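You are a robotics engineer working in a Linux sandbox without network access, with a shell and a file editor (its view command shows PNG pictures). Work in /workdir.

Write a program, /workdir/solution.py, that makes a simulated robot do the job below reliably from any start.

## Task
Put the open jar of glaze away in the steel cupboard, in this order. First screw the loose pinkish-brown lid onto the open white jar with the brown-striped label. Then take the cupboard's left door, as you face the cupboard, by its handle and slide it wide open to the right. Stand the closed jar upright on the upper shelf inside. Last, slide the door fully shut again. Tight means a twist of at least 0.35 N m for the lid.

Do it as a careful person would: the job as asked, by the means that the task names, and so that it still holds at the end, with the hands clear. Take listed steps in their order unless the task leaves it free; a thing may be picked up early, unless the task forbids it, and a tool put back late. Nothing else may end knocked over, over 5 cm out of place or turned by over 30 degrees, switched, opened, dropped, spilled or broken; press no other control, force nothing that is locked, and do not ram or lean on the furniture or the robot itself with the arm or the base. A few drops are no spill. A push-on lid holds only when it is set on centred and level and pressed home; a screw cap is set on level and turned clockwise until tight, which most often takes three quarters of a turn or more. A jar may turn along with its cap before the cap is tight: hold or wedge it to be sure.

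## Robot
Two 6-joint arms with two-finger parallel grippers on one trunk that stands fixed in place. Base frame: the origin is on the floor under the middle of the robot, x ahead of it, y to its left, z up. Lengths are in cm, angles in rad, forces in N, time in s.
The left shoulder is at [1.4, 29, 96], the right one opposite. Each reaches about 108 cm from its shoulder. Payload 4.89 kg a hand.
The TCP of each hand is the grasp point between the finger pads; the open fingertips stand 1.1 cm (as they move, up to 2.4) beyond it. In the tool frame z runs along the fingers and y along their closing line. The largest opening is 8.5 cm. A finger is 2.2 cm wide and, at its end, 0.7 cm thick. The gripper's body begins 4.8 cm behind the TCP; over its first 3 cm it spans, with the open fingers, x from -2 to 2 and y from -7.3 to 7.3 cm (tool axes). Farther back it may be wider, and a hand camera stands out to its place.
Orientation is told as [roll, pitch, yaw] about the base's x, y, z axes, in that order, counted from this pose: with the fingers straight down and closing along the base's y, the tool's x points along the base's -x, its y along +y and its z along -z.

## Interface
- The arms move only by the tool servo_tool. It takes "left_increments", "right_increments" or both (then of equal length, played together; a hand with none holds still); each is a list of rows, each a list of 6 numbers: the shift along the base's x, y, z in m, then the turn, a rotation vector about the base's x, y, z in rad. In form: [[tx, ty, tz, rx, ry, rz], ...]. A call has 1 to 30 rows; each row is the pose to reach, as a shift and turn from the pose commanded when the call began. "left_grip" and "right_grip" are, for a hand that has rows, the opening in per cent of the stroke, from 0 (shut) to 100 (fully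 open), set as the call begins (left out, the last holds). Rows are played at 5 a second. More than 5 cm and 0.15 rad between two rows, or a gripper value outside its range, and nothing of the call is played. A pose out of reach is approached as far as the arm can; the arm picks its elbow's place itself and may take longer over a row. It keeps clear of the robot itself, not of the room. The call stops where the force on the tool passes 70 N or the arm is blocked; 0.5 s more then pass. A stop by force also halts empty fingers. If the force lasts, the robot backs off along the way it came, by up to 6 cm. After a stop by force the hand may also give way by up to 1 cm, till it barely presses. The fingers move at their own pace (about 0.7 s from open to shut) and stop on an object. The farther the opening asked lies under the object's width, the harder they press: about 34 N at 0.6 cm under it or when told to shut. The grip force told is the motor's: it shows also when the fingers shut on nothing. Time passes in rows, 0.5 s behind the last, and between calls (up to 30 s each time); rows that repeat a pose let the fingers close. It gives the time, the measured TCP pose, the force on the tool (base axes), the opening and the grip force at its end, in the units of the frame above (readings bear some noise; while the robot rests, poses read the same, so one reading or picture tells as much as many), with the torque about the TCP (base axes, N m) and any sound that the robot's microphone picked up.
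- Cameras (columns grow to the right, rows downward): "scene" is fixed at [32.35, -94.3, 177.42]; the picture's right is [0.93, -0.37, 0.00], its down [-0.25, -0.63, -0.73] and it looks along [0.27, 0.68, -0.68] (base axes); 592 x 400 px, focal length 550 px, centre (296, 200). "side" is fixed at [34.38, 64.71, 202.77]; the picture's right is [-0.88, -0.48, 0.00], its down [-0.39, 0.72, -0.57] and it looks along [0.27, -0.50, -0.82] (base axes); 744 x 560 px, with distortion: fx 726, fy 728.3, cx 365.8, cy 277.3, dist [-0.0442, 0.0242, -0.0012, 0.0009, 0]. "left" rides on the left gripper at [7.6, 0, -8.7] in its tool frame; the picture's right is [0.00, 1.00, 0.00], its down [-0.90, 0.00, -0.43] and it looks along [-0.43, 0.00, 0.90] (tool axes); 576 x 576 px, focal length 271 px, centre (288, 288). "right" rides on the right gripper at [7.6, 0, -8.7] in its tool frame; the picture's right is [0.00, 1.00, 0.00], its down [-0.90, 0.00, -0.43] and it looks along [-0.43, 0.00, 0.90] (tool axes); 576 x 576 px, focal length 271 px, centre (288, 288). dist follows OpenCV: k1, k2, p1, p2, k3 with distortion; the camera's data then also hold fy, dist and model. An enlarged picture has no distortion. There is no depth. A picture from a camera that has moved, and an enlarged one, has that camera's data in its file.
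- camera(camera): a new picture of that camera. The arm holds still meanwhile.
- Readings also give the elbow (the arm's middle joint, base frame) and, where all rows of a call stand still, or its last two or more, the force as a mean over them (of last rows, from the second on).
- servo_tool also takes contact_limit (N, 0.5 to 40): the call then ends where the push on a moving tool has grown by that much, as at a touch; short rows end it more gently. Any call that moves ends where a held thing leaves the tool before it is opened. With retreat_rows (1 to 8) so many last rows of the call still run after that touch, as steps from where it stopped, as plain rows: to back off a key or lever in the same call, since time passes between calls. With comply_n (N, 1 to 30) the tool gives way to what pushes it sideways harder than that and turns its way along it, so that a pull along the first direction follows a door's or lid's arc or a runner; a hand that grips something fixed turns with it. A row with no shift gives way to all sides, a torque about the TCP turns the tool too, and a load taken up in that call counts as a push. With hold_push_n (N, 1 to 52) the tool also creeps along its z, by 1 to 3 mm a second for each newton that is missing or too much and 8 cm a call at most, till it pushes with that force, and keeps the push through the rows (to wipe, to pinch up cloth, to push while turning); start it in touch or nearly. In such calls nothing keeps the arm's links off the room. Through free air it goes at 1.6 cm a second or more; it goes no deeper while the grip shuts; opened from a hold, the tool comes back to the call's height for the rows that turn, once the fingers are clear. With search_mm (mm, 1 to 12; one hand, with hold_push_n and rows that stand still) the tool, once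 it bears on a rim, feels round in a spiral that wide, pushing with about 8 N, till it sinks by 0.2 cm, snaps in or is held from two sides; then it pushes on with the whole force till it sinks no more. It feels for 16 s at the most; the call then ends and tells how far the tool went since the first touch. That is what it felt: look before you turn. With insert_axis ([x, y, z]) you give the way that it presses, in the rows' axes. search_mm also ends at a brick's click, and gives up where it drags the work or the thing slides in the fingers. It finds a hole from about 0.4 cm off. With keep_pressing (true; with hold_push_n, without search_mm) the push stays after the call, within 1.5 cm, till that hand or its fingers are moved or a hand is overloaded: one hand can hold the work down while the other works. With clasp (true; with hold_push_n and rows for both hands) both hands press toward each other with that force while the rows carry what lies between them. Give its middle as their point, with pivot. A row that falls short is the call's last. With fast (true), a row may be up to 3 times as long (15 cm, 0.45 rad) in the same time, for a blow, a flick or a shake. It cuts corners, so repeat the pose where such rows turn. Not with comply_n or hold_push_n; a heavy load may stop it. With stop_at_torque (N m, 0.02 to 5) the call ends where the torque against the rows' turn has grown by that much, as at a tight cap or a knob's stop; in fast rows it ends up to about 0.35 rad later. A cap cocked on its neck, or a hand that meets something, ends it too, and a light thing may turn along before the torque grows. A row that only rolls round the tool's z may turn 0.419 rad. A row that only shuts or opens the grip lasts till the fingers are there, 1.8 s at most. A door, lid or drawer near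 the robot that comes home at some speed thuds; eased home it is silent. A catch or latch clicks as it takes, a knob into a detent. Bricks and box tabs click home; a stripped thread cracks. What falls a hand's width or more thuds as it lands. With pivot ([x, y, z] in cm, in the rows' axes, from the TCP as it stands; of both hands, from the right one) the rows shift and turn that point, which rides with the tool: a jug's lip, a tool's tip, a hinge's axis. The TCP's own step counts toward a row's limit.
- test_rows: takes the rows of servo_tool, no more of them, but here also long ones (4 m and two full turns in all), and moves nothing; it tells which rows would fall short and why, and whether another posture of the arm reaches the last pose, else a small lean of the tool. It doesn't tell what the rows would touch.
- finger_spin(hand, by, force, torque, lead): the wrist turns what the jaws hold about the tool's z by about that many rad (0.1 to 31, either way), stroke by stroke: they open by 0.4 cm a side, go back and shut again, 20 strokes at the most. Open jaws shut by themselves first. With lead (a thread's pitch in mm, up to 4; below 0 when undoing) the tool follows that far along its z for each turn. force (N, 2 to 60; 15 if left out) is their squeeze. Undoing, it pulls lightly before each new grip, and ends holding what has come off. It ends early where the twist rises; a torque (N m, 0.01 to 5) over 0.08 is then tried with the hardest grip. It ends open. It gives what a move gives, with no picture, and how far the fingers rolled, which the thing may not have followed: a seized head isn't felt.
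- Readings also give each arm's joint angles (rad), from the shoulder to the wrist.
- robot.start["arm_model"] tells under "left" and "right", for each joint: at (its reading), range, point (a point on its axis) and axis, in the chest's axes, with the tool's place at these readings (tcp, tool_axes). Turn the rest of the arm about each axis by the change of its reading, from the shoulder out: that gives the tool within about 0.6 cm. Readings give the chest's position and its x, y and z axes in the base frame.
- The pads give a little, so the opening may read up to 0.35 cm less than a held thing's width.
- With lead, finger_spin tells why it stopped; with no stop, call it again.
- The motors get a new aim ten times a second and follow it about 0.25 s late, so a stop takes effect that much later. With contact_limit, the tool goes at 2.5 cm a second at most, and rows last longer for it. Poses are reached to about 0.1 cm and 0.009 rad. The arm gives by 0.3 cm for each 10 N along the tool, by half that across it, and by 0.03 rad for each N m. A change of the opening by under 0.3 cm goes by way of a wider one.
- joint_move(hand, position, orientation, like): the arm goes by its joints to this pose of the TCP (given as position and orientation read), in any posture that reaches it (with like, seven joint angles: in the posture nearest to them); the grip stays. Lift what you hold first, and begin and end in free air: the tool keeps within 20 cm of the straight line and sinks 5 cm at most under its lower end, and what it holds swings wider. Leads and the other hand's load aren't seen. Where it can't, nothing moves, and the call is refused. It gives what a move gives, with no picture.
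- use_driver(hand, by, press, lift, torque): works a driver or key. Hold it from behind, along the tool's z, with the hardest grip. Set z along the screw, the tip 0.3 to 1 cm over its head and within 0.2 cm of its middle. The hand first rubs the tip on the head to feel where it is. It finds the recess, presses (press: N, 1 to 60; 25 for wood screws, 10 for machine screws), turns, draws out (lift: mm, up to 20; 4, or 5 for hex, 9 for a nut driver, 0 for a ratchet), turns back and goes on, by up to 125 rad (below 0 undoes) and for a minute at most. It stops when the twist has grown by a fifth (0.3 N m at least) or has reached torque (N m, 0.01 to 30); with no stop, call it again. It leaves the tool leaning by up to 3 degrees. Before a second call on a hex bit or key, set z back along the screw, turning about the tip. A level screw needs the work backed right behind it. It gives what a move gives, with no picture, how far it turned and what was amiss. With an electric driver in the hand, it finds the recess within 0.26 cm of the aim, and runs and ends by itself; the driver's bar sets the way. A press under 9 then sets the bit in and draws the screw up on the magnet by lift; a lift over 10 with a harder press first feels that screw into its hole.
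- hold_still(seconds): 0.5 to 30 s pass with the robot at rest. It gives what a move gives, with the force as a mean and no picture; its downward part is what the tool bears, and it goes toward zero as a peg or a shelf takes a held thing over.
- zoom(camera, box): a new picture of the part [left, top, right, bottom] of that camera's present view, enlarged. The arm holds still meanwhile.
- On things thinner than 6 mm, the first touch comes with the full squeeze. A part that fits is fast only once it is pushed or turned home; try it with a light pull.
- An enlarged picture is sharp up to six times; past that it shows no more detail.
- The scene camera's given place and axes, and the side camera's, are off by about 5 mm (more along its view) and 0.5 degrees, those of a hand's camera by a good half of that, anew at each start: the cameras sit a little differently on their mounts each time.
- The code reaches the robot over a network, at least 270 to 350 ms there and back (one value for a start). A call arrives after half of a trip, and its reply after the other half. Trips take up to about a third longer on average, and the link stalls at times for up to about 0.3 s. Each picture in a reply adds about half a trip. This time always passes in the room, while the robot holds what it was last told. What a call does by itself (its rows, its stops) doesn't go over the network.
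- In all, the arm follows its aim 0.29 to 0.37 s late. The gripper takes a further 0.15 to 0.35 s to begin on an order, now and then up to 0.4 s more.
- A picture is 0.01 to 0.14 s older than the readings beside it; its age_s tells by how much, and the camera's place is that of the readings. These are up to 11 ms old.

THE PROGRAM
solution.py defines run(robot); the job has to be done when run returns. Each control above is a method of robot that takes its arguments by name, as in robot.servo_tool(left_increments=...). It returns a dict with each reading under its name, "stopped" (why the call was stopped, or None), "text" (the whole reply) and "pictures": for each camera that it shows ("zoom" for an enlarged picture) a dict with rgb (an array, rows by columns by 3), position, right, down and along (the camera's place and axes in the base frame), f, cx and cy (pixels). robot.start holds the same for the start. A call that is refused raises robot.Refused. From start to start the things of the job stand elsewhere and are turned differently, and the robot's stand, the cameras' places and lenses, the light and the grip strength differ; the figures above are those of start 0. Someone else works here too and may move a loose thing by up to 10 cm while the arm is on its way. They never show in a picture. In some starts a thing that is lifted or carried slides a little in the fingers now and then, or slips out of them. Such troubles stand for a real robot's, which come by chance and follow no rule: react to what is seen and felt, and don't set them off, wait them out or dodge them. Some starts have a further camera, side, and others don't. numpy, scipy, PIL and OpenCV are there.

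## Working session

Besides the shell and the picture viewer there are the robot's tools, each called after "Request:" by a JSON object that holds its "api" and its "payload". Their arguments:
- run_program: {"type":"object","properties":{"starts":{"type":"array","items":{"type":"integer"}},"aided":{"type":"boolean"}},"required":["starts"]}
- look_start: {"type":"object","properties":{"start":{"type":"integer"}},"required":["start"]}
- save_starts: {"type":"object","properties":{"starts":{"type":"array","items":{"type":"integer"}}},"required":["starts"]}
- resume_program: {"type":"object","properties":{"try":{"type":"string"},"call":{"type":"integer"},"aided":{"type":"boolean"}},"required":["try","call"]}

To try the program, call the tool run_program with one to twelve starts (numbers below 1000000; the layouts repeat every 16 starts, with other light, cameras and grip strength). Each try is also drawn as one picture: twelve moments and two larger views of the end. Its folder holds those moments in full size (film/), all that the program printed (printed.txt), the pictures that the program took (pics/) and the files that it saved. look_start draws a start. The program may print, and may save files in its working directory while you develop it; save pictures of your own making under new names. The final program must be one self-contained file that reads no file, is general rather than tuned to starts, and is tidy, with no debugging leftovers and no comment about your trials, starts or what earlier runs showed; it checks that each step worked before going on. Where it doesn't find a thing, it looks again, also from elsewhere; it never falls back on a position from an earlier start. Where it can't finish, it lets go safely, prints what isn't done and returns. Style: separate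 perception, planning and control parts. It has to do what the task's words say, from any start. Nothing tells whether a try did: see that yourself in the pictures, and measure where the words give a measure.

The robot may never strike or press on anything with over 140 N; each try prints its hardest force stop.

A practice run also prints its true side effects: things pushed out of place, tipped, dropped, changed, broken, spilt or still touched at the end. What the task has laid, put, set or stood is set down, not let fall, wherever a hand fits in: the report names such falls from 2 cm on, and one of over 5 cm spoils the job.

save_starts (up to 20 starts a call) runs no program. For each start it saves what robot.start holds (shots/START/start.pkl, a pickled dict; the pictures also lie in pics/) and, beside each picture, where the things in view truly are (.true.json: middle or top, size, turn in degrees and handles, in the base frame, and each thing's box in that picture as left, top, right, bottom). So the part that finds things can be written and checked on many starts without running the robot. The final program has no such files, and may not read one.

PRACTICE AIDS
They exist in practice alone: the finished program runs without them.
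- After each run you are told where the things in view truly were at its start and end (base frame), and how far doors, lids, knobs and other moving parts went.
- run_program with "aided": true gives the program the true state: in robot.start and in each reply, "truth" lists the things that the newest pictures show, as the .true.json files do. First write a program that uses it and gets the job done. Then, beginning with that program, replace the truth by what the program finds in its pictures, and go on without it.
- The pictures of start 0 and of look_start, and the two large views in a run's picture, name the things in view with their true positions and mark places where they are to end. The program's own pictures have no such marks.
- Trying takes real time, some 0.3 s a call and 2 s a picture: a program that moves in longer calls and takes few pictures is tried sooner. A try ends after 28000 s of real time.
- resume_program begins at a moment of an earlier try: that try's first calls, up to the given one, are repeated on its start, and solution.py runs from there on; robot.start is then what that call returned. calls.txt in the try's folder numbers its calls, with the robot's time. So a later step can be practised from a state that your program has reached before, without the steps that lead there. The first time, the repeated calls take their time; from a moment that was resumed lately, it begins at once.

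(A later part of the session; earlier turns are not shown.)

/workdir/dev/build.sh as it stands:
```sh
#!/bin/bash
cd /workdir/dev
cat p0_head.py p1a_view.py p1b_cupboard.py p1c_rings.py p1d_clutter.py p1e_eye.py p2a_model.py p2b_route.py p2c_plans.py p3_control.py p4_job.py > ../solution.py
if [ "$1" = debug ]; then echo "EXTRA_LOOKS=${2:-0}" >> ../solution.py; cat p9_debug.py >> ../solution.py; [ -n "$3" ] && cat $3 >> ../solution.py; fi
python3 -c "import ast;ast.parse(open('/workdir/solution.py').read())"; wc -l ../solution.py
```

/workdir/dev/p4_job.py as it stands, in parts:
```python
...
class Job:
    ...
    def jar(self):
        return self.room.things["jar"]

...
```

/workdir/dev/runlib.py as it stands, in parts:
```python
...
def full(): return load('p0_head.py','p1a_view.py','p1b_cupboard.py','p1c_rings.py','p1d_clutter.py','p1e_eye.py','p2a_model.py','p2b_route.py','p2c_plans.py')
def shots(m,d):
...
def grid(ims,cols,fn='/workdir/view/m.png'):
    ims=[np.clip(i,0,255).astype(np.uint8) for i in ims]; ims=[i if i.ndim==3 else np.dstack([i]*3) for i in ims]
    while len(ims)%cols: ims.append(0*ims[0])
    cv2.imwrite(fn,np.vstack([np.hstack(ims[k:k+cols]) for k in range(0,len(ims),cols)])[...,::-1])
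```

```bash
cd /workdir/dev && cat p4_job.py p9_debug.py show.py runlib.py
```

```text
# ----------------------------------------------------------------------------
# The job: the steps, their checks and the way back from a setback
# ----------------------------------------------------------------------------

GRIP_WIDTHS = {"lid": 6.44, "jar": 7.52, "handle": 1.12}
SEATING_PUSH, SEATING_TORQUE = 24.0, 0.14
HOLDING_PUSH, TIGHT_TORQUE = 60.0, 0.45


class Job:
    """Does the steps in their order with the arm that is nearer to the work."""

    TRIES = 5

    def __init__(self, robot):
        self.body = Body(robot)
        self.hands = [Hand(self.body, name) for name in ("left", "right")]
        self.eyes = {hand: Eye(hand) for hand in self.hands}
        self.hand = self.eye = self.room = self.load = None
        self.opening = FULL_OPENING
        self.way_back = []
        self.surveys = 0

    @property
    def planner(self):
        return Planner(self.hand.arm, self.room)

    @property
    def jar(self):
        return self.room.things["jar"]

    def run(self):
        steps = {"find the cupboard": self.find_cupboard,
                 "screw the lid on tight": self.close_jar,
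                 "slide the door open": self.open_door,
                 "stand the jar on the shelf": self.shelve_jar,
                 "slide the door shut": self.shut_door}
        for name, step in list(steps.items()):
            if not self.attempt(name, step):
                self.give_up()
                print("Not done:", ", ".join(steps))
                return
            del steps[name]
        print("The jar is closed and put away, and the door is shut.")

    def attempt(self, name, step):
        for tries in range(self.TRIES):
            try:
                if tries:
                    self.recover()
                step(again=tries > 0)
                return True
            except Setback as setback:
                print(f"Could not {name}: {setback}.")
        return False

    # Looking

    def find_cupboard(self, again):
        pictures = dict(self.body.robot.start["pictures"])
        if again:
            for hand in self.hands:
                hand.glide([Pose(hand.pose.point, turn((0, 1, 0), -0.2) @ hand.pose.axes)])
            pictures = {camera: self.body.picture(camera) for camera in pictures}
        cupboard, score = fit_cupboard([View(picture) for picture in pictures.values()])
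        expect(score > 0.2, "its edges do not show in the pictures")
        work = cupboard.outer((0, -TOP_WIDTH / 3, TOP_Z))
        worker, idle = sorted(self.hands, key=lambda hand: np.linalg.norm(hand.arm.base - work))
        room = Room(cupboard, Clutter(), parked=worker.arm.balls(worker.joints, FULL_OPENING))
        way = Router(room, idle.arm, idle.joints, REST, FULL_OPENING).corners()
        idle.follow(expect(way, "the idle arm has no clear way to its rest"))
        self.room = replace(room, parked=idle.arm.balls(idle.joints, FULL_OPENING))
        self.hand, self.eye = worker, self.eyes[worker]

    def survey(self):
        """Look over the top from four places, which differ from one survey to the next."""
        v = (-45.0, -55.0, -35.0, -70.0)[self.surveys % 4]
        plan = expect(self.planner.survey(v), "no place to look at the top from")
        self.travel(plan)
        shots = [self.eye.shot()]
        for pose in plan.way_in[1:]:
            self.hand.glide([pose], 3.5)
            shots.append(self.eye.shot())
        if not self.surveys:
            self.eye.calibrate(shots)
        views = [self.eye.view(shots[index]) for index in (1, 0, 2, 3)]
        if not self.surveys:
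            self.room = replace(self.room, cupboard=fit_cupboard(views, self.room.cupboard)[0])
        self.surveys += 1
        cupboard = self.room.cupboard
        jar = find_on_top(views, OPEN_JAR, cupboard) or find_on_top(views, CLOSED_JAR, cupboard)
        things = [expect(jar, "the jar is not in sight")]
        if jar.ring is JAR_RIM and not self.load:
            things.append(expect(find_on_top(views, LID, cupboard), "the lid is not in sight"))
        self.room = replace(self.room, things={thing.name: thing for thing in things},
                            clutter=Clutter(*find_clutter(views, cupboard, things)))

    def look_at(self, thing):
        """Find a thing again from close by and give its shift since it was last seen."""
        seen = expect(find_near(self.eye.view(), thing), f"the {thing.name} is not where it was")
        self.room = self.room.having(seen)
        return seen.foot - thing.foot

    # Moving and handling

    def travel(self, plan):
        """Go through free air to where a plan begins."""
        hand, balls = self.hand, self.load.balls if self.load else ()
        way = Router(self.room, hand.arm, hand.joints, plan.joints, hand.opening, balls).corners()
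        hand.follow(expect(way, "the arm has no clear way"))
        if not self.load and abs(hand.opening - plan.opening) > 0.3:
            hand.set_opening(plan.opening)
        self.opening = plan.opening

    def approach(self, name, make_plan):
        """Go in to the grip of a thing, looking at it on the way; plan anew if it has moved."""
        for _ in range(3):
            plan = expect(make_plan(), f"the arm cannot get at the {name}")
            self.travel(plan)
            for number in range(len(plan.way_in) - 1):
                if number:
                    self.hand.glide([plan.way_in[number]], 2.0)
                shift = self.look_at(self.room.things[name])
                if np.linalg.norm(shift) > 0.9:
                    self.hand.glide(plan.way_in[number::-1], 2.0)
                    break
                plan = plan.shifted(shift)
            else:
                expect(not self.hand.feel(plan.way_in[-2:]), f"the hand met something on its way to the {name}")
                return plan
        raise Setback(f"the {name} keeps moving")

    def grip(self, name):
        self.hand.set_opening(0.0)
        expect(self.holds(name), f"the fingers shut to {self.hand.opening} cm, not on the {name}")

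    def holds(self, name):
        return abs(self.hand.opening - GRIP_WIDTHS[name]) < 0.4

    def release(self):
        self.hand.set_opening(self.opening)
        if self.load:
            self.room = self.room.having(self.load.thing_at(self.hand.pose))
        self.load, self.way_back = None, []

    def take(self, name, make_plan):
        plan = self.approach(name, make_plan)
        self.grip(name)
        self.load, self.way_back = Load(self.room.things[name], plan.grip), [plan.grip]
        self.room = self.room.without(self.load.thing)
        return plan

    def carry(self, poses, step):
        for pose in poses:
            self.hand.glide([pose], step)
            self.way_back.append(pose)
            name = self.load.thing.name
            expect(self.holds(name), f"the {name} has left the fingers")

    def set_down(self, pose):
        """Lower the load till it is borne; tell how far over the planned pose that is."""
        touched = self.hand.feel([pose.shifted(0.5 * UP)], limit=3.0)
        touched = touched or self.hand.feel([pose.shifted(-1.0 * UP)], 0.15, 3.0)
        expect(touched, f"nothing bears the {self.load.thing.name}")
        return self.hand.pose.point[2] - pose.point[2]

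    def move_jar(self, make_plan, step):
        """Take the jar, stand it at the end of the plan's way and see that it stands there."""
        plan = self.take("jar", make_plan)
        self.carry(plan.way_on[:-1], step)
        expect(self.set_down(plan.way_on[-1]) < 2.5, "the jar met something over its place")
        jar = self.load.thing_at(plan.way_on[-1])
        self.release()
        self.hand.glide(plan.way_out[:1], 1.5)
        self.look_at(jar)
        self.hand.glide(plan.way_out)

    # The lid

    def close_jar(self, again):
        self.survey()
        if self.load and not self.planner.lid_setting(self.load, self.jar):
            self.put_back()
        if not self.load:
            self.make_jar_handy()
        if self.jar.ring is JAR_RIM:
            self.set_lid_on()
            self.make_jar_handy()
        self.screw_lid_down()
        self.tighten_lid()

    def make_jar_handy(self):
        if not self.planner.handy(self.jar):
            self.move_jar(lambda: self.planner.staging(self.jar), 1.2)

    def set_lid_on(self):
        if not self.load:
            plan = self.take("lid", lambda: self.planner.lid_pick(self.room.things["lid"], self.jar))
            self.carry(plan.way_on, 2.0)
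        for _ in range(3):
            plan = expect(self.planner.lid_setting(self.load, self.jar), "the lid cannot get to the jar")
            self.travel(plan)
            shift = self.look_at(self.jar)
            if np.linalg.norm(shift) < 0.9:
                break
        above, seat = plan.shifted(shift).way_on
        self.hand.glide([above], 1.5)
        height = self.set_down(seat)
        expect(abs(height) < 0.4, f"the lid came to rest {height:.1f} cm over its seat")
        self.release()
        self.room = self.room.without(LID).having(COVERED_JAR.at(self.jar.foot))
        self.hand.glide(plan.shifted(shift).way_out)

    def screw_lid_down(self):
        """Turn the lid, stroke by stroke and pushing it down, till it takes the jar along."""
        for _ in range(3):
            self.approach("jar", lambda: self.planner.screwing(self.jar))
            self.grip("lid")
            angles = np.linspace(-0.4, SCREW_STROKE, 30).clip(0.0)
            seated = self.hand.twist(angles, SEATING_TORQUE, hold_push_n=SEATING_PUSH)
            self.hand.play([self.hand.pose] * 5, hold_push_n=2.0)
            self.release()
            self.hand.glide([self.hand.pose.backed(4.0)])
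            if seated:
                self.room = self.room.having(CLOSED_JAR.at(self.jar.foot))
                return
        raise Setback("the lid turns without getting tight")

    def tighten_lid(self):
        """Turn the lid with the fingertips on its top, so that the push holds the jar."""
        hand = self.hand
        self.look_at(self.jar)
        unwound = hand.arm.poses(np.append(hand.joints[:-1], hand.joints[-1].clip(-1.9, 1.9)))[0]
        touch = Pose(self.jar.top + fingertip_reach(4.0) * UP, tool_axes(unwound.heading, math.pi / 2))
        hand.glide([touch.backed(1.5)], opening=4.0)
        expect(hand.feel([touch.backed(-0.6)], 0.15, 4.0), "the fingertips do not meet the lid")
        height = hand.pose.point[2] - touch.point[2]
        hand.press(HOLDING_PUSH)
        tight = False
        for _ in range(4):
            tight = tight or hand.twist([0.06, 0.12, 0.18, 0.24, 0.24], 1.0) or hand.torque[2] >= TIGHT_TORQUE
        torque = hand.torque[2]
        hand.glide([touch.backed(4.5)], 0.6, awaited=hand.PARTED)
        hand.glide([touch.backed(4.5)])
        expect(tight, f"the twist only rose to {torque} N m")
        expect(height < 0.25, f"the lid stands {height:.1f} cm too high")

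    # The cupboard

    def slide_door(self, travel):
        """Slide the door by its handle till it stops, which should be at that travel."""
        hand, along = self.hand, -self.room.cupboard.axes[:, 1]
        plan = expect(self.planner.sliding(travel), "the arm cannot get at the door's handle")
        self.travel(plan)
        expect(not hand.feel([plan.grip]), "the hand met something on its way to the handle")
        self.grip("handle")
        start, end, door = hand.pose, plan.way_on[-1], self.room.door
        onward = along * (1 if travel else -1)
        try:
            hand.glide([end.shifted(-2.5 * onward)], 2.0)
            stopped = hand.feel([end.shifted(2.0 * onward)], 0.25, 8.0)
        finally:
            self.room = replace(self.room, door=door + (hand.pose.point - start.point) @ along)
        expect(self.holds("handle"), "the handle has left the fingers")
        expect(stopped and abs(self.room.door - travel) < 1.0, f"the door stands {self.room.door:.1f} cm open")
        self.release()
        hand.glide([hand.pose.shifted(plan.way_out[0].point - end.point)])

    def open_door(self, again):
        self.slide_door(DOOR_TRAVEL)

    def shut_door(self, again):
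        self.slide_door(0.0)

    def shelve_jar(self, again):
        if again:
            self.survey()
        self.make_jar_handy()
        self.move_jar(lambda: self.planner.shelving(self.jar), 2.0)

    # Setbacks

    def put_back(self):
        """Take the load back along its way and set it down where it stood."""
        first, *later = self.way_back
        self.hand.glide([*later[::-1], first.shifted(UP)], 1.5)
        self.set_down(first)
        self.release()
        self.back_off()

    def back_off(self):
        """Draw the hand back along its fingers if that gets it into the clear."""
        hand = self.hand
        poses = [hand.pose.backed(distance) for distance in (0.0, 4.0, 8.0)]
        solved = [hand.arm.solve([pose]) for pose in poses]
        gaps = [-math.inf if joints is None else self.room.clearance(hand.arm, joints, hand.opening)[0]
                for joints in solved]
        hand.glide([poses[np.argmax(np.minimum(gaps, Router.MARGIN))]], 1.5)

    def recover(self):
        """Get the hand free and into the clear; only a lid that is held well stays in it."""
        if self.hand is None:
            return
        if not (self.load and self.holds(self.load.thing.name)):
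            self.load = None
            self.release()
        elif self.load.thing.name == "jar":
            self.put_back()
        self.back_off()

    def give_up(self):
        try:
            self.recover()
            if self.load:
                self.put_back()
        except Setback as setback:
            print(f"Could not let go: {setback}.")


def run(robot):
    Job(robot).run()


# ---- development logging
import pickle, traceback, time as _time
LOG=[]
_call=Body.call
def _logged(self,control,**a):
    who='/'.join(f.name for f in traceback.extract_stack()[:-1] if f.name not in ('run','attempt','<module>','_logged','call','play','glide','picture','shot','view','_run','main','_run_code','_run_module_as_main','<lambda>'))
    t=_time.time(); r=_call(self,control,**a); n=JOB.hand.name if JOB.hand else 'right'; R=self.readings
    e=dict(n=len(LOG)+1,control=control,who=who,time=R['time'],opts={k:v for k,v in a.items() if 'incre' not in k},rows=len(a.get(n+'_increments',())),stopped=r.get('stopped'),
           P=R[n+'_position'],O=R[n+'_orientation'],F=R[n+'_wrist_force'],T=R[n+'_wrist_torque'],w=R[n+'_width'],g=R[n+'_gripper_force'],q=R[n+'_joint angles'],truth=r.get('truth'),
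           notes=[l for l in r.get('text','').split('\n') if l and not l.startswith(('left','right','chest','time','stopped'))],pics=list(r.get('pictures',{})),real=_time.time()-t)
    if JOB.room:
        e['things']={k:(v.height,v.foot) for k,v in JOB.room.things.items()}; e['cup']=(JOB.room.cupboard.point,JOB.room.cupboard.axes); e['door']=JOB.room.door
        e['load']=JOB.load and (JOB.load.thing.name,JOB.load.thing.height,JOB.load.thing.foot,JOB.load.grip.point,JOB.load.grip.axes)
    if control=='camera' and JOB.eye:
        p=dict(r['pictures'][a['camera']]); p['rgb']=cv2.imencode('.png',np.asarray(p['rgb']))[1]; e['pic']=p; e['eye']=(JOB.eye.mount,JOB.eye.tool_axes)
    LOG.append(e); return r
Body.call=_logged
if EXTRA_LOOKS:
    _carry=Job.carry
    def _c(self,poses,step):
        self.eye.shot()
        for p in poses:
            _carry(self,[p],step); self.eye.shot()
    Job.carry=_c
def run(robot):
    global JOB
    JOB=Job(robot)
    try: JOB.run()
    finally: pickle.dump((robot.start.get('truth'),JOB.hand and JOB.hand.name,LOG),open('log.pkl','wb'))
import sys,pickle,glob,numpy as np
def loadlog(d):
    return pickle.load(open(glob.glob(f'/workdir/runs/{d}*/log.pkl')[0] if '/' not in d else d+'/log.pkl','rb'))
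def line(e):
    tr=' '.join(f"{t['name'][:9]}{t['centre']}y{t.get('yaw')}t{t.get('tilt')}" if 'door' not in t['name'] else f"door{t['now']}" for t in e['truth'] or [] if t['name'] in('lid','glaze jar') or 'left glaze' in t['name'])
    who='/'.join(e['who'].split('/')[-4:])
    if e['control']=='camera': return f"{e['n']} cam {who} {tr} | "+' '.join(f"{k}{np.round(v[1],2)}" for k,v in e.get('things',{}).items())
    return f"{e['n']} {e['time']} {who} r{e['rows']} {e['opts'] or ''} P{e['P']} F{e['F']} T{e['T']} w{e['w']} {(e['stopped'] or '')[:110]} {[n[:90] for n in e['notes'] if not n.startswith('truth')] or ''}"
if __name__=='__main__':
    t0,w,L=loadlog(sys.argv[1]); a,b=(int(sys.argv[2]),int(sys.argv[3])) if len(sys.argv)>3 else (0,9999)
    for e in L:
        if a<=e['n']<=b: print(line(e))
from devlib import *
import numpy as np,pickle,cv2,math
from show import loadlog
from scipy.spatial.transform import Rotation
def full(): return load('p0_head.py','p1a_view.py','p1b_cupboard.py','p1c_rings.py','p1d_clutter.py','p1e_eye.py','p2a_model.py','p2b_route.py','p2c_plans.py')
def shots(m,d):
    t0,w,L=loadlog(d); eye=[e['eye'] for e in L if 'eye' in e][-1]
    for e in L:
        if 'pic' in e:
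            p=dict(e['pic']); p['rgb']=cv2.imdecode(p['rgb'],1); tool=m.Pose(np.array(e['P']),m.View(p).frame.axes@eye[1])
            v=m.View(p,tool.outer(eye[0])); v.tool=tool; v.e=e; v.n=e['n']; v.who=e['who']
            tr=e['truth'] or []; v.jar=next((t for t in tr if t['name']=='glaze jar'),None)
            kw=[t for t in tr if t['name']=='lid' and not (abs(t['centre'][2]-100.9)<0.05 and m.Pose(*e['cup']).inner(t['centre'])[0]>29 and (v.jar is None or np.linalg.norm(np.subtract(t['centre'],v.jar['centre'])[:2])>3))]
            v.lid=kw[0] if kw else None
            yield v
def grid(ims,cols,fn='/workdir/view/m.png'):
    ims=[np.clip(i,0,255).astype(np.uint8) for i in ims]; ims=[i if i.ndim==3 else np.dstack([i]*3) for i in ims]
    while len(ims)%cols: ims.append(0*ims[0])
    cv2.imwrite(fn,np.vstack([np.hstack(ims[k:k+cols]) for k in range(0,len(ims),cols)])[...,::-1])
```

```bash
cd /workdir/dev && cat logs.py devlib.py t23.py t24.py && ls ../runs ../runs/014_start5 && python3 - <<'E'
from runlib import *
m=full()
vs=[v for v in shots(m,'014_start5')]
for v in vs: print(v.n,v.who, v.jar and v.jar['centre'], v.lid and v.lid['centre'])
grid([v.rgb for v in vs[:12]],4)
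E
```

```text
from devlib import *
import numpy as np,pickle,cv2,math
def logs():
    for f in sorted(glob.glob('/workdir/runs/010_*/log.pkl')):
        s,w,log=pickle.load(open(f,'rb')); yield int(f.split('start')[1].split('/')[0]),s,w,log
def mount(m,s,w):
    from scipy.spatial.transform import Rotation
    T=m.Pose(np.array(s[w+'_position']),Rotation.from_euler('xyz',s[w+'_orientation']).as_matrix()@m.FINGERS_DOWN)
    F=m.View(s['pictures'][w]).frame
    return m.Pose(F.inner(T.point),F.axes.T@T.axes)
def tool_of(m,view,mt): return m.Pose(view.frame.outer(mt.point),view.frame.axes@mt.axes)
NOM=np.array([0,3.178,11.081])
def views(m,s,w,log):
    mt=m.Pose(NOM,mount(m,s,w).axes); offs=[]
    for tag,p,P,A,op,tr in log[:4]:
        v=m.View(p); offs.append(m.camera_offset(v,tool_of(m,v,mt)))
    off=np.median(offs,0); out=[]
    for tag,p,P,A,op,tr in log:
        T=tool_of(m,m.View(p),mt); v=m.View(p,p['position']+T.axes@off); v.tag=tag; v.tool=T; v.truth=tr; out.append(v)
    return out
def cached(m,extra=0):
    import os
    fn='/tmp/offs.pkl'; C=pickle.load(open(fn,'rb')) if os.path.exists(fn) else {}
    for i,s,w,log in logs():
        mt=m.Pose(NOM,mount(m,s,w).axes)
        if i not in C:
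            C[i]=np.median([m.camera_offset(m.View(l[1]),tool_of(m,m.View(l[1]),mt)) for l in log[:4]],0); pickle.dump(C,open(fn,'wb'))
        out=[]
        for tag,p,P,A,op,tr in log:
            T=tool_of(m,m.View(p),mt); v=m.View(p,p['position']+T.axes@(C[i]+extra)+P-T.point); T=m.Pose(P,T.axes); v.opening=op; v.tag=tag; v.tool=T; v.truth=tr; out.append(v)
        o,R,yaw=cupf(i); cb=m.Pose(o,R); jar=np.array(truth(i%16)['glaze jar']['centre']); lid=cb.outer([17,-57,90])
        for v in out:
            for t in v.truth:
                if t['name']=='lid' and t['centre'][2]<92: lid=np.array(t['centre'])
        yield i,s,out,cb,m.at_height(jar,90),m.at_height(lid,90)
import sys,os,glob,time
import data
from data import start,truth,cupf
def load(*parts):
    src=''.join(open('/workdir/dev/'+p).read() for p in parts)
    import types; m=types.ModuleType('sol'); sys.modules['sol']=m; exec(compile(src,'sol','exec'),m.__dict__); return m
def fake_clutter(np):
    pts=[]
    for u,v,r,z in [(16,-18,8.5,97.1),(33,-48.6,3.8,101.6),(47,-46.6,5.8,98.5),(43,-30.6,6,104.5)]:
        for a in np.arange(0,6.3,0.08): pts.append((u+r*np.cos(a),v+r*np.sin(a),z))
    for u in np.arange(5,30.1,1):
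        for v in np.arange(-118,-67.9,1): pts.append((u,v,92.5))
    return np.array(pts)
from runlib import *
from logs import cached
from dataclasses import replace
m=full()
def runner(views,ring,plane,reach,cell,tol,true):
    spans=[cell*np.arange(-c,c+1) for c in (np.add(reach,4.0)/cell).astype(int)]; x,y=np.meshgrid(*spans); g=np.dstack([x,y,0*x])
    sp=np.ones((1+2*round(tol/cell),)*2); s=np.mean([cv2.dilate(m.ring_scores(v,ring,plane,g,cell),sp) for v in views],0)
    d=np.linalg.norm((plane.outer(g)-true)[...,:2],axis=-1); s[(abs(x)>reach[0])|(abs(y)>reach[1])]=-1
    k=np.unravel_index(np.where(d>2,s,-1).argmax(),s.shape)
    return s[d<1].max(),s[d>2].max(),g[k][:2].round()
if __name__=='__main__':
  for i,s,vs,cb,jar,lid in cached(m):
    o=[]
    for z,tr in ((91.5,lid),(101.8,lid+[1e3,0,0])):
        pl=m.Pose(cb.outer((30,-60,z)),cb.axes)
        if z<100: a,b,k=runner(vs[:4],m.LID_RING,pl,(30,60),0.12,0.12,tr); o.append(f'lid {a:.2f}/{b:.2f}{k+[30,-60]}')
        else: p,sc=m.best_ring(vs[:4],m.LID_RING,pl,(30,60),0.12,0.12); o.append(f'top {sc:.2f} {cb.inner(p).round()}')
    for v in vs[4:]:
        if v.tag=='lid':
            pl=m.Pose(lid+1.5*m.UP,np.eye(3)); a,b,k=runner([v],m.LID_RING,pl,(13,13),0.1,0,lid); p,sc=m.best_ring([v],m.LID_RING,pl,(1,1),0.05); o.append(f'| {a:.2f}/{b:.2f} {sc:.2f} {((p-pl.point)@v.tool.axes)[:2].round(2)}')
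    print(i,' '.join(o))
  for v in shots(m,'012_start5'):
    if v.lid and ('look_at' in v.who or '_c' in v.who[-3:]):
        top=m.at_height(v.lid['centre'],v.lid['foot_top_z'][1]); p,sc=m.best_ring([v],m.LID_RING,m.Pose(top,np.eye(3)),(1,1),0.05); print(v.n,top,round(sc,2),((p-top)@v.tool.axes).round(2))
from t23 import *
import re
D=[(i,vs,cb,jar,lid) for i,s,vs,cb,jar,lid in cached(m)]
S=list(shots(m,'012_start5')); sv=[v for v in S if v.who.endswith('survey')]
cov=[sv[k:k+4] for k in range(4,len(sv),4)]
src=open('p1c_rings.py').read()
for soft,blur,mix,cell,tol in [(0.3,0.7,(1,-.3,-.7),0.12,0.12),(0.15,0.7,(1,-.3,-.7),0.12,0.12),(0.15,1.0,(1,-.3,-.7),0.12,0.12),(0.15,1.0,(1,-.6,-.4),0.12,0.12),(0.15,1.0,(1,-1,0),0.12,0.12),(0.15,0.7,(1,-.6,-.4),0.2,0.2),(0.15,0.7,(1,-.6,-.4),0.2,0.0)]:
    exec(src.replace('(0.3 * cell)',f'({soft} * cell)').replace('flat, 0.7',f'flat, {blur}'),m.__dict__); ring=replace(m.LID_RING,mix=mix); A=[]
    for i,vs,cb,jar,lid in D:
        pl=m.Pose(cb.outer((30,-60,91.5)),cb.axes); a,b,k=runner(vs[:4],ring,pl,(30,60),cell,tol,lid)
        c=m.best_ring(vs[:4],ring,m.Pose(jar+11.8*m.UP,cb.axes),(5,5),cell,tol)[1]; A.append((a,b,c))
    A=np.array(A); cb=m.Pose(*S[-1].e['cup'])
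    cv=[round(m.best_ring(vs,ring,m.Pose(np.array([74,-16,101.8]),cb.axes),(5,5),cell,tol)[1],2) for vs in cov]
    rim=[round(m.best_ring(vs,m.JAR_RIM,m.Pose(np.array([74,-16,101.3]),cb.axes),(5,5),0.12,0.12)[1],2) for vs in cov]
    print(soft,blur,mix,cell,tol,'lid',A[:,0].min().round(2),A[:,0].max().round(2),'runner',A[:,1].max().round(2),'open as covered',A[:,2].max().round(2),'covered',cv,'rim on covered',rim)
../runs:
002_start2
003_start0
004_start5
005_start5
006_start5
007_start5
008_start5
009_start2
009_start7
010_start16
010_start19
010_start20
010_start27
010_start28
010_start29
010_start33
010_start34
010_start38
010_start46
010_start47
010_start56
011_start5
012_start5
013_start5
014_start5

../runs/014_start5:
calls.txt
film
film.png
log.pkl
pics
printed.txt
solution.py
3 close_jar/survey [74.0, -16.0, 95.6] [87.0, -27.0, 90.7]
5 close_jar/survey [74.0, -16.0, 95.6] [87.0, -27.0, 90.7]
7 close_jar/survey [74.0, -16.0, 95.6] None
9 close_jar/survey [74.0, -16.0, 95.6] [87.0, -27.0, 90.7]
13 close_jar/set_lid_on/take/approach/look_at [74.0, -16.0, 95.6] [87.0, -27.0, 90.7]
15 close_jar/set_lid_on/take/approach/look_at [74.0, -16.0, 95.6] [87.0, -27.0, 90.7]
21 close_jar/set_lid_on/look_at [74.0, -16.0, 95.6] [68.9, -14.8, 105.7]
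28 close_jar/screw_lid_down/approach/look_at [74.0, -16.0, 95.6] [74.0, -16.0, 101.2]
35 close_jar/tighten_lid/look_at [74.2, -16.3, 95.6] [74.2, -16.3, 100.9]
46 _measure/look_at [73.6, -16.2, 95.6] [73.6, -16.2, 100.9]
47 _measure/tr [73.6, -16.2, 95.6] [73.6, -16.2, 100.9]
55 _measure/look_at [73.7, -16.2, 95.6] [73.7, -16.2, 100.9]
58 _measure/tr [73.7, -16.2, 95.7] [73.7, -16.2, 100.9]
60 _measure/tr [73.7, -16.1, 95.7] [73.7, -16.1, 100.9]
62 _measure/tr [73.7, -16.1, 95.7] [73.7, -16.1, 100.9]
64 _measure/tr [73.7, -16.1, 95.7] [73.7, -16.1, 100.9]
66 _measure/tr [73.7, -16.1, 95.7] [73.7, -16.2, 100.9]
68 _measure/tr [73.7, -16.2, 95.7] [73.7, -16.2, 100.9]
70 _measure/tr [73.7, -16.2, 95.7] [73.7, -16.2, 100.9]
72 _measure/tr [73.7, -16.2, 95.7] [73.7, -16.2, 100.9]
74 _measure/tr [73.7, -16.1, 95.7] [73.7, -16.2, 100.9]
76 _measure/tr [73.7, -16.2, 95.7] [73.7, -16.2, 100.9]
78 _measure/tr [73.7, -16.1, 95.7] [73.7, -16.2, 100.9]
80 _measure/tr [73.7, -16.1, 95.7] [73.7, -16.2, 100.9]
82 _measure/tr [73.7, -16.2, 95.7] [73.7, -16.2, 100.9]
84 _measure/tr [73.7, -16.2, 95.7] [73.7, -16.3, 100.9]
86 _measure/tr [73.7, -16.3, 95.7] [73.7, -16.3, 100.9]
```

View /workdir/view/m.png

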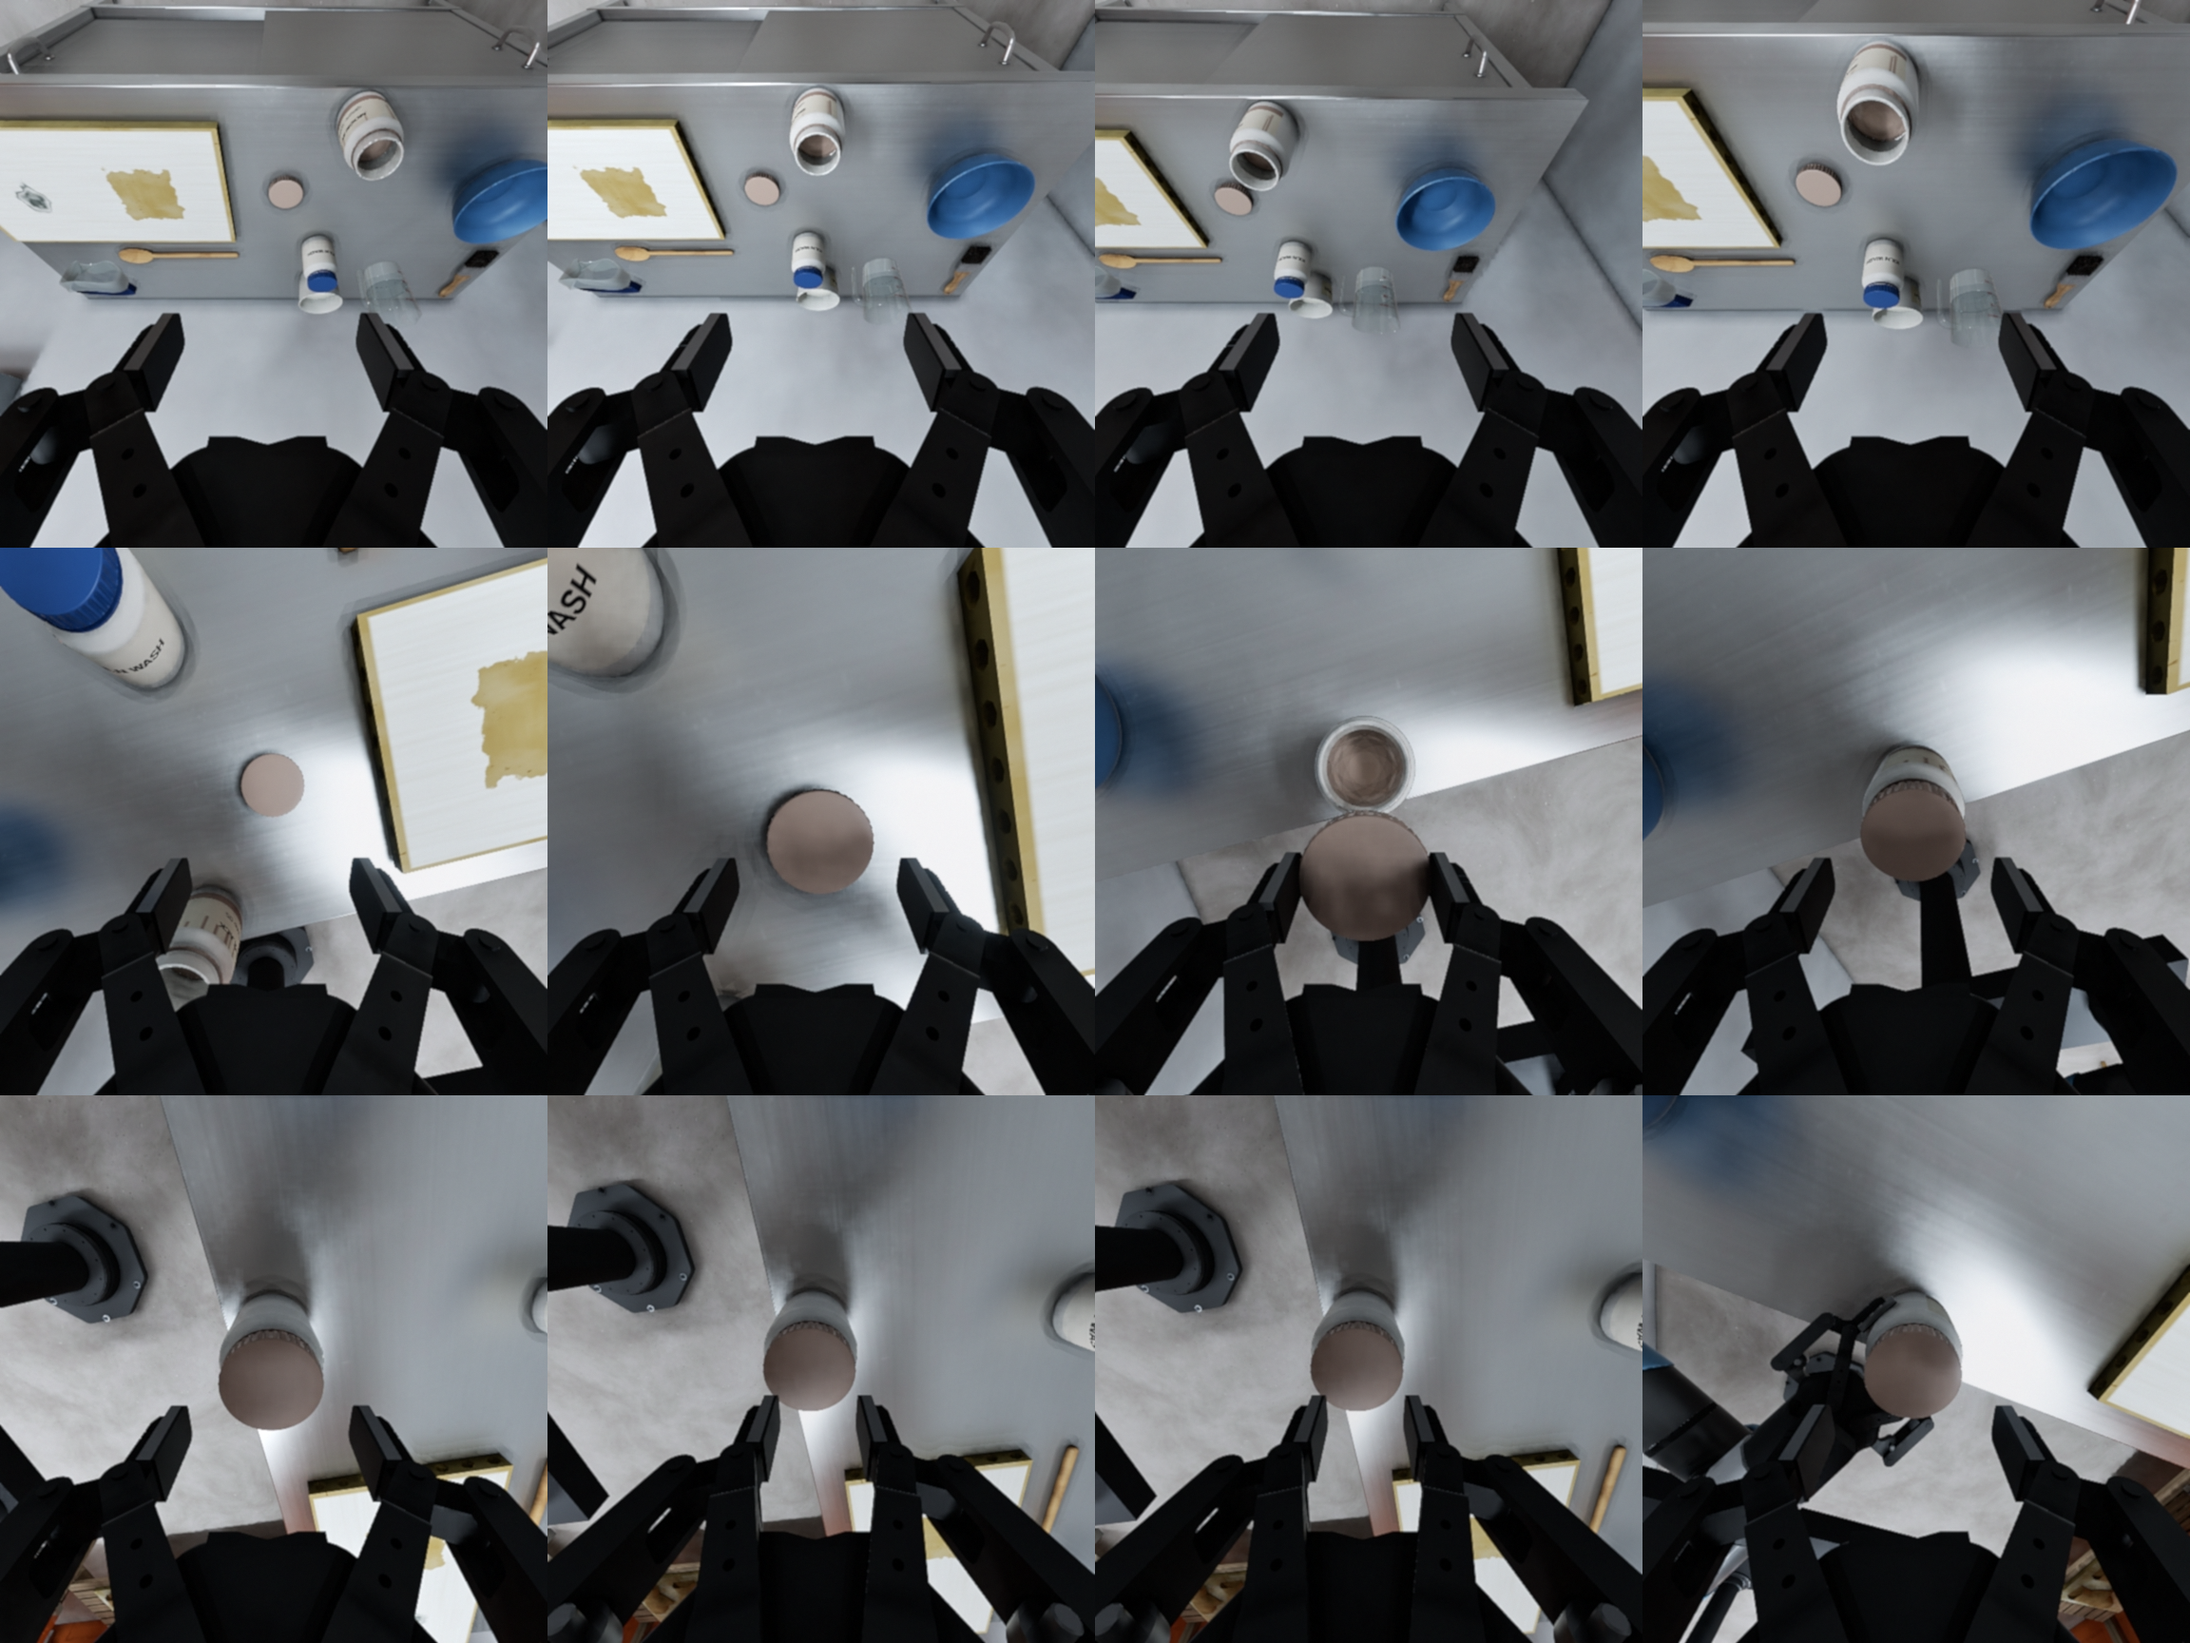

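```bash
cd /workdir/dev && ./build.sh debug 1
```

```text
1400 ../solution.py
```

Request:
{"api": "run_program", "payload": {"starts": [5,0,2], "aided": true}}

```text
start 5: the program ran to its end; ended at 235 s after 92 calls; force stops 0; side effects: none; picture: runs/015_start5/film.png
truly, at the start (base frame, cm): glaze jar middle [74.0, -16.0, 95.6], turned -13.0 degrees; left glaze cupboard sliding door middle [74.2, -3.4, 52.8], slid to 0.0 (shut 0.0, open 44.0)
truly, at the end (base frame, cm): glaze jar middle [87.5, -0.2, 60.1], turned -11.0 degrees; left glaze cupboard sliding door middle [74.2, -3.4, 52.8], slid to -0.0 (shut 0.0, open 44.0); lid middle [87.5, -0.2, 65.4], turned -96.0 degrees; rinsing bowl middle [86.0, 12.0, 93.6], turned 180.0 degrees
truly, parts that move: left glaze cupboard sliding door slides from 0 (shut) to 440 (open) mm: 0 at the start, 0 to 440 on the way, -0 at the end; right glaze cupboard sliding door slides from 0 (shut) to 440 (open) mm: 0 at the start, 0 to 0 on the way, 0 at the end
The jar is closed and put away, and the door is shut.

start 0: the program ran to its end; ended at 312 s after 124 calls; force stops 0; side effects: none; picture: runs/015_start0/film.png
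truly, at the start (base frame, cm): glaze jar middle [86.5, -14.9, 95.6], turned 158.0 degrees; left glaze cupboard sliding door middle [74.2, -3.4, 52.8], slid to 0.0 (shut 0.0, open 44.0)
truly, at the end (base frame, cm): glaze jar middle [87.5, 0.1, 60.1], turned 155.0 degrees; left glaze cupboard sliding door middle [74.2, -3.4, 52.8], slid to 0.0 (shut 0.0, open 44.0); lid middle [87.5, 0.1, 65.4], turned -85.0 degrees; rinsing bowl middle [86.0, 12.0, 93.6], turned -180.0 degrees
truly, parts that move: left glaze cupboard sliding door slides from 0 (shut) to 440 (open) mm: 0 at the start, 0 to 440 on the way, 0 at the end; right glaze cupboard sliding door slides from 0 (shut) to 440 (open) mm: 0 at the start, 0 to 0 on the way, 0 at the end
Could not screw the lid on tight: the lid came to rest 0.8 cm over its seat.
The jar is closed and put away, and the door is shut.

start 2: the program ran to its end; ended at 276 s after 115 calls; force stops 0; side effects: none; picture: runs/015_start2/film.png
truly, at the start (base frame, cm): glaze jar middle [63.7, 88.6, 95.6], turned 62.0 degrees; left glaze cupboard sliding door middle [47.8, 78.3, 52.8], slid to 0.0 (shut 0.0, open 44.0); rinsing bowl middle [45.2, 97.6, 93.6], turned -135.0 degrees
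truly, at the end (base frame, cm): glaze jar middle [55.1, 91.6, 60.1], turned 30.0 degrees; left glaze cupboard sliding door middle [47.8, 78.3, 52.8], slid to 0.0 (shut 0.0, open 44.0); lid middle [55.1, 91.6, 65.4], turned -100.0 degrees; rinsing bowl middle [45.2, 97.6, 93.6], turned -135.0 degrees
truly, parts that move: left glaze cupboard sliding door slides from 0 (shut) to 440 (open) mm: 0 at the start, 0 to 440 on the way, 0 at the end; right glaze cupboard sliding door slides from 0 (shut) to 440 (open) mm: 0 at the start, 0 to 0 on the way, 0 at the end
Could not screw the lid on tight: stopped in row 8 (left hand): the held thing left the tool; the commanded pose is now the measured one.
The jar is closed and put away, and the door is shut.
```

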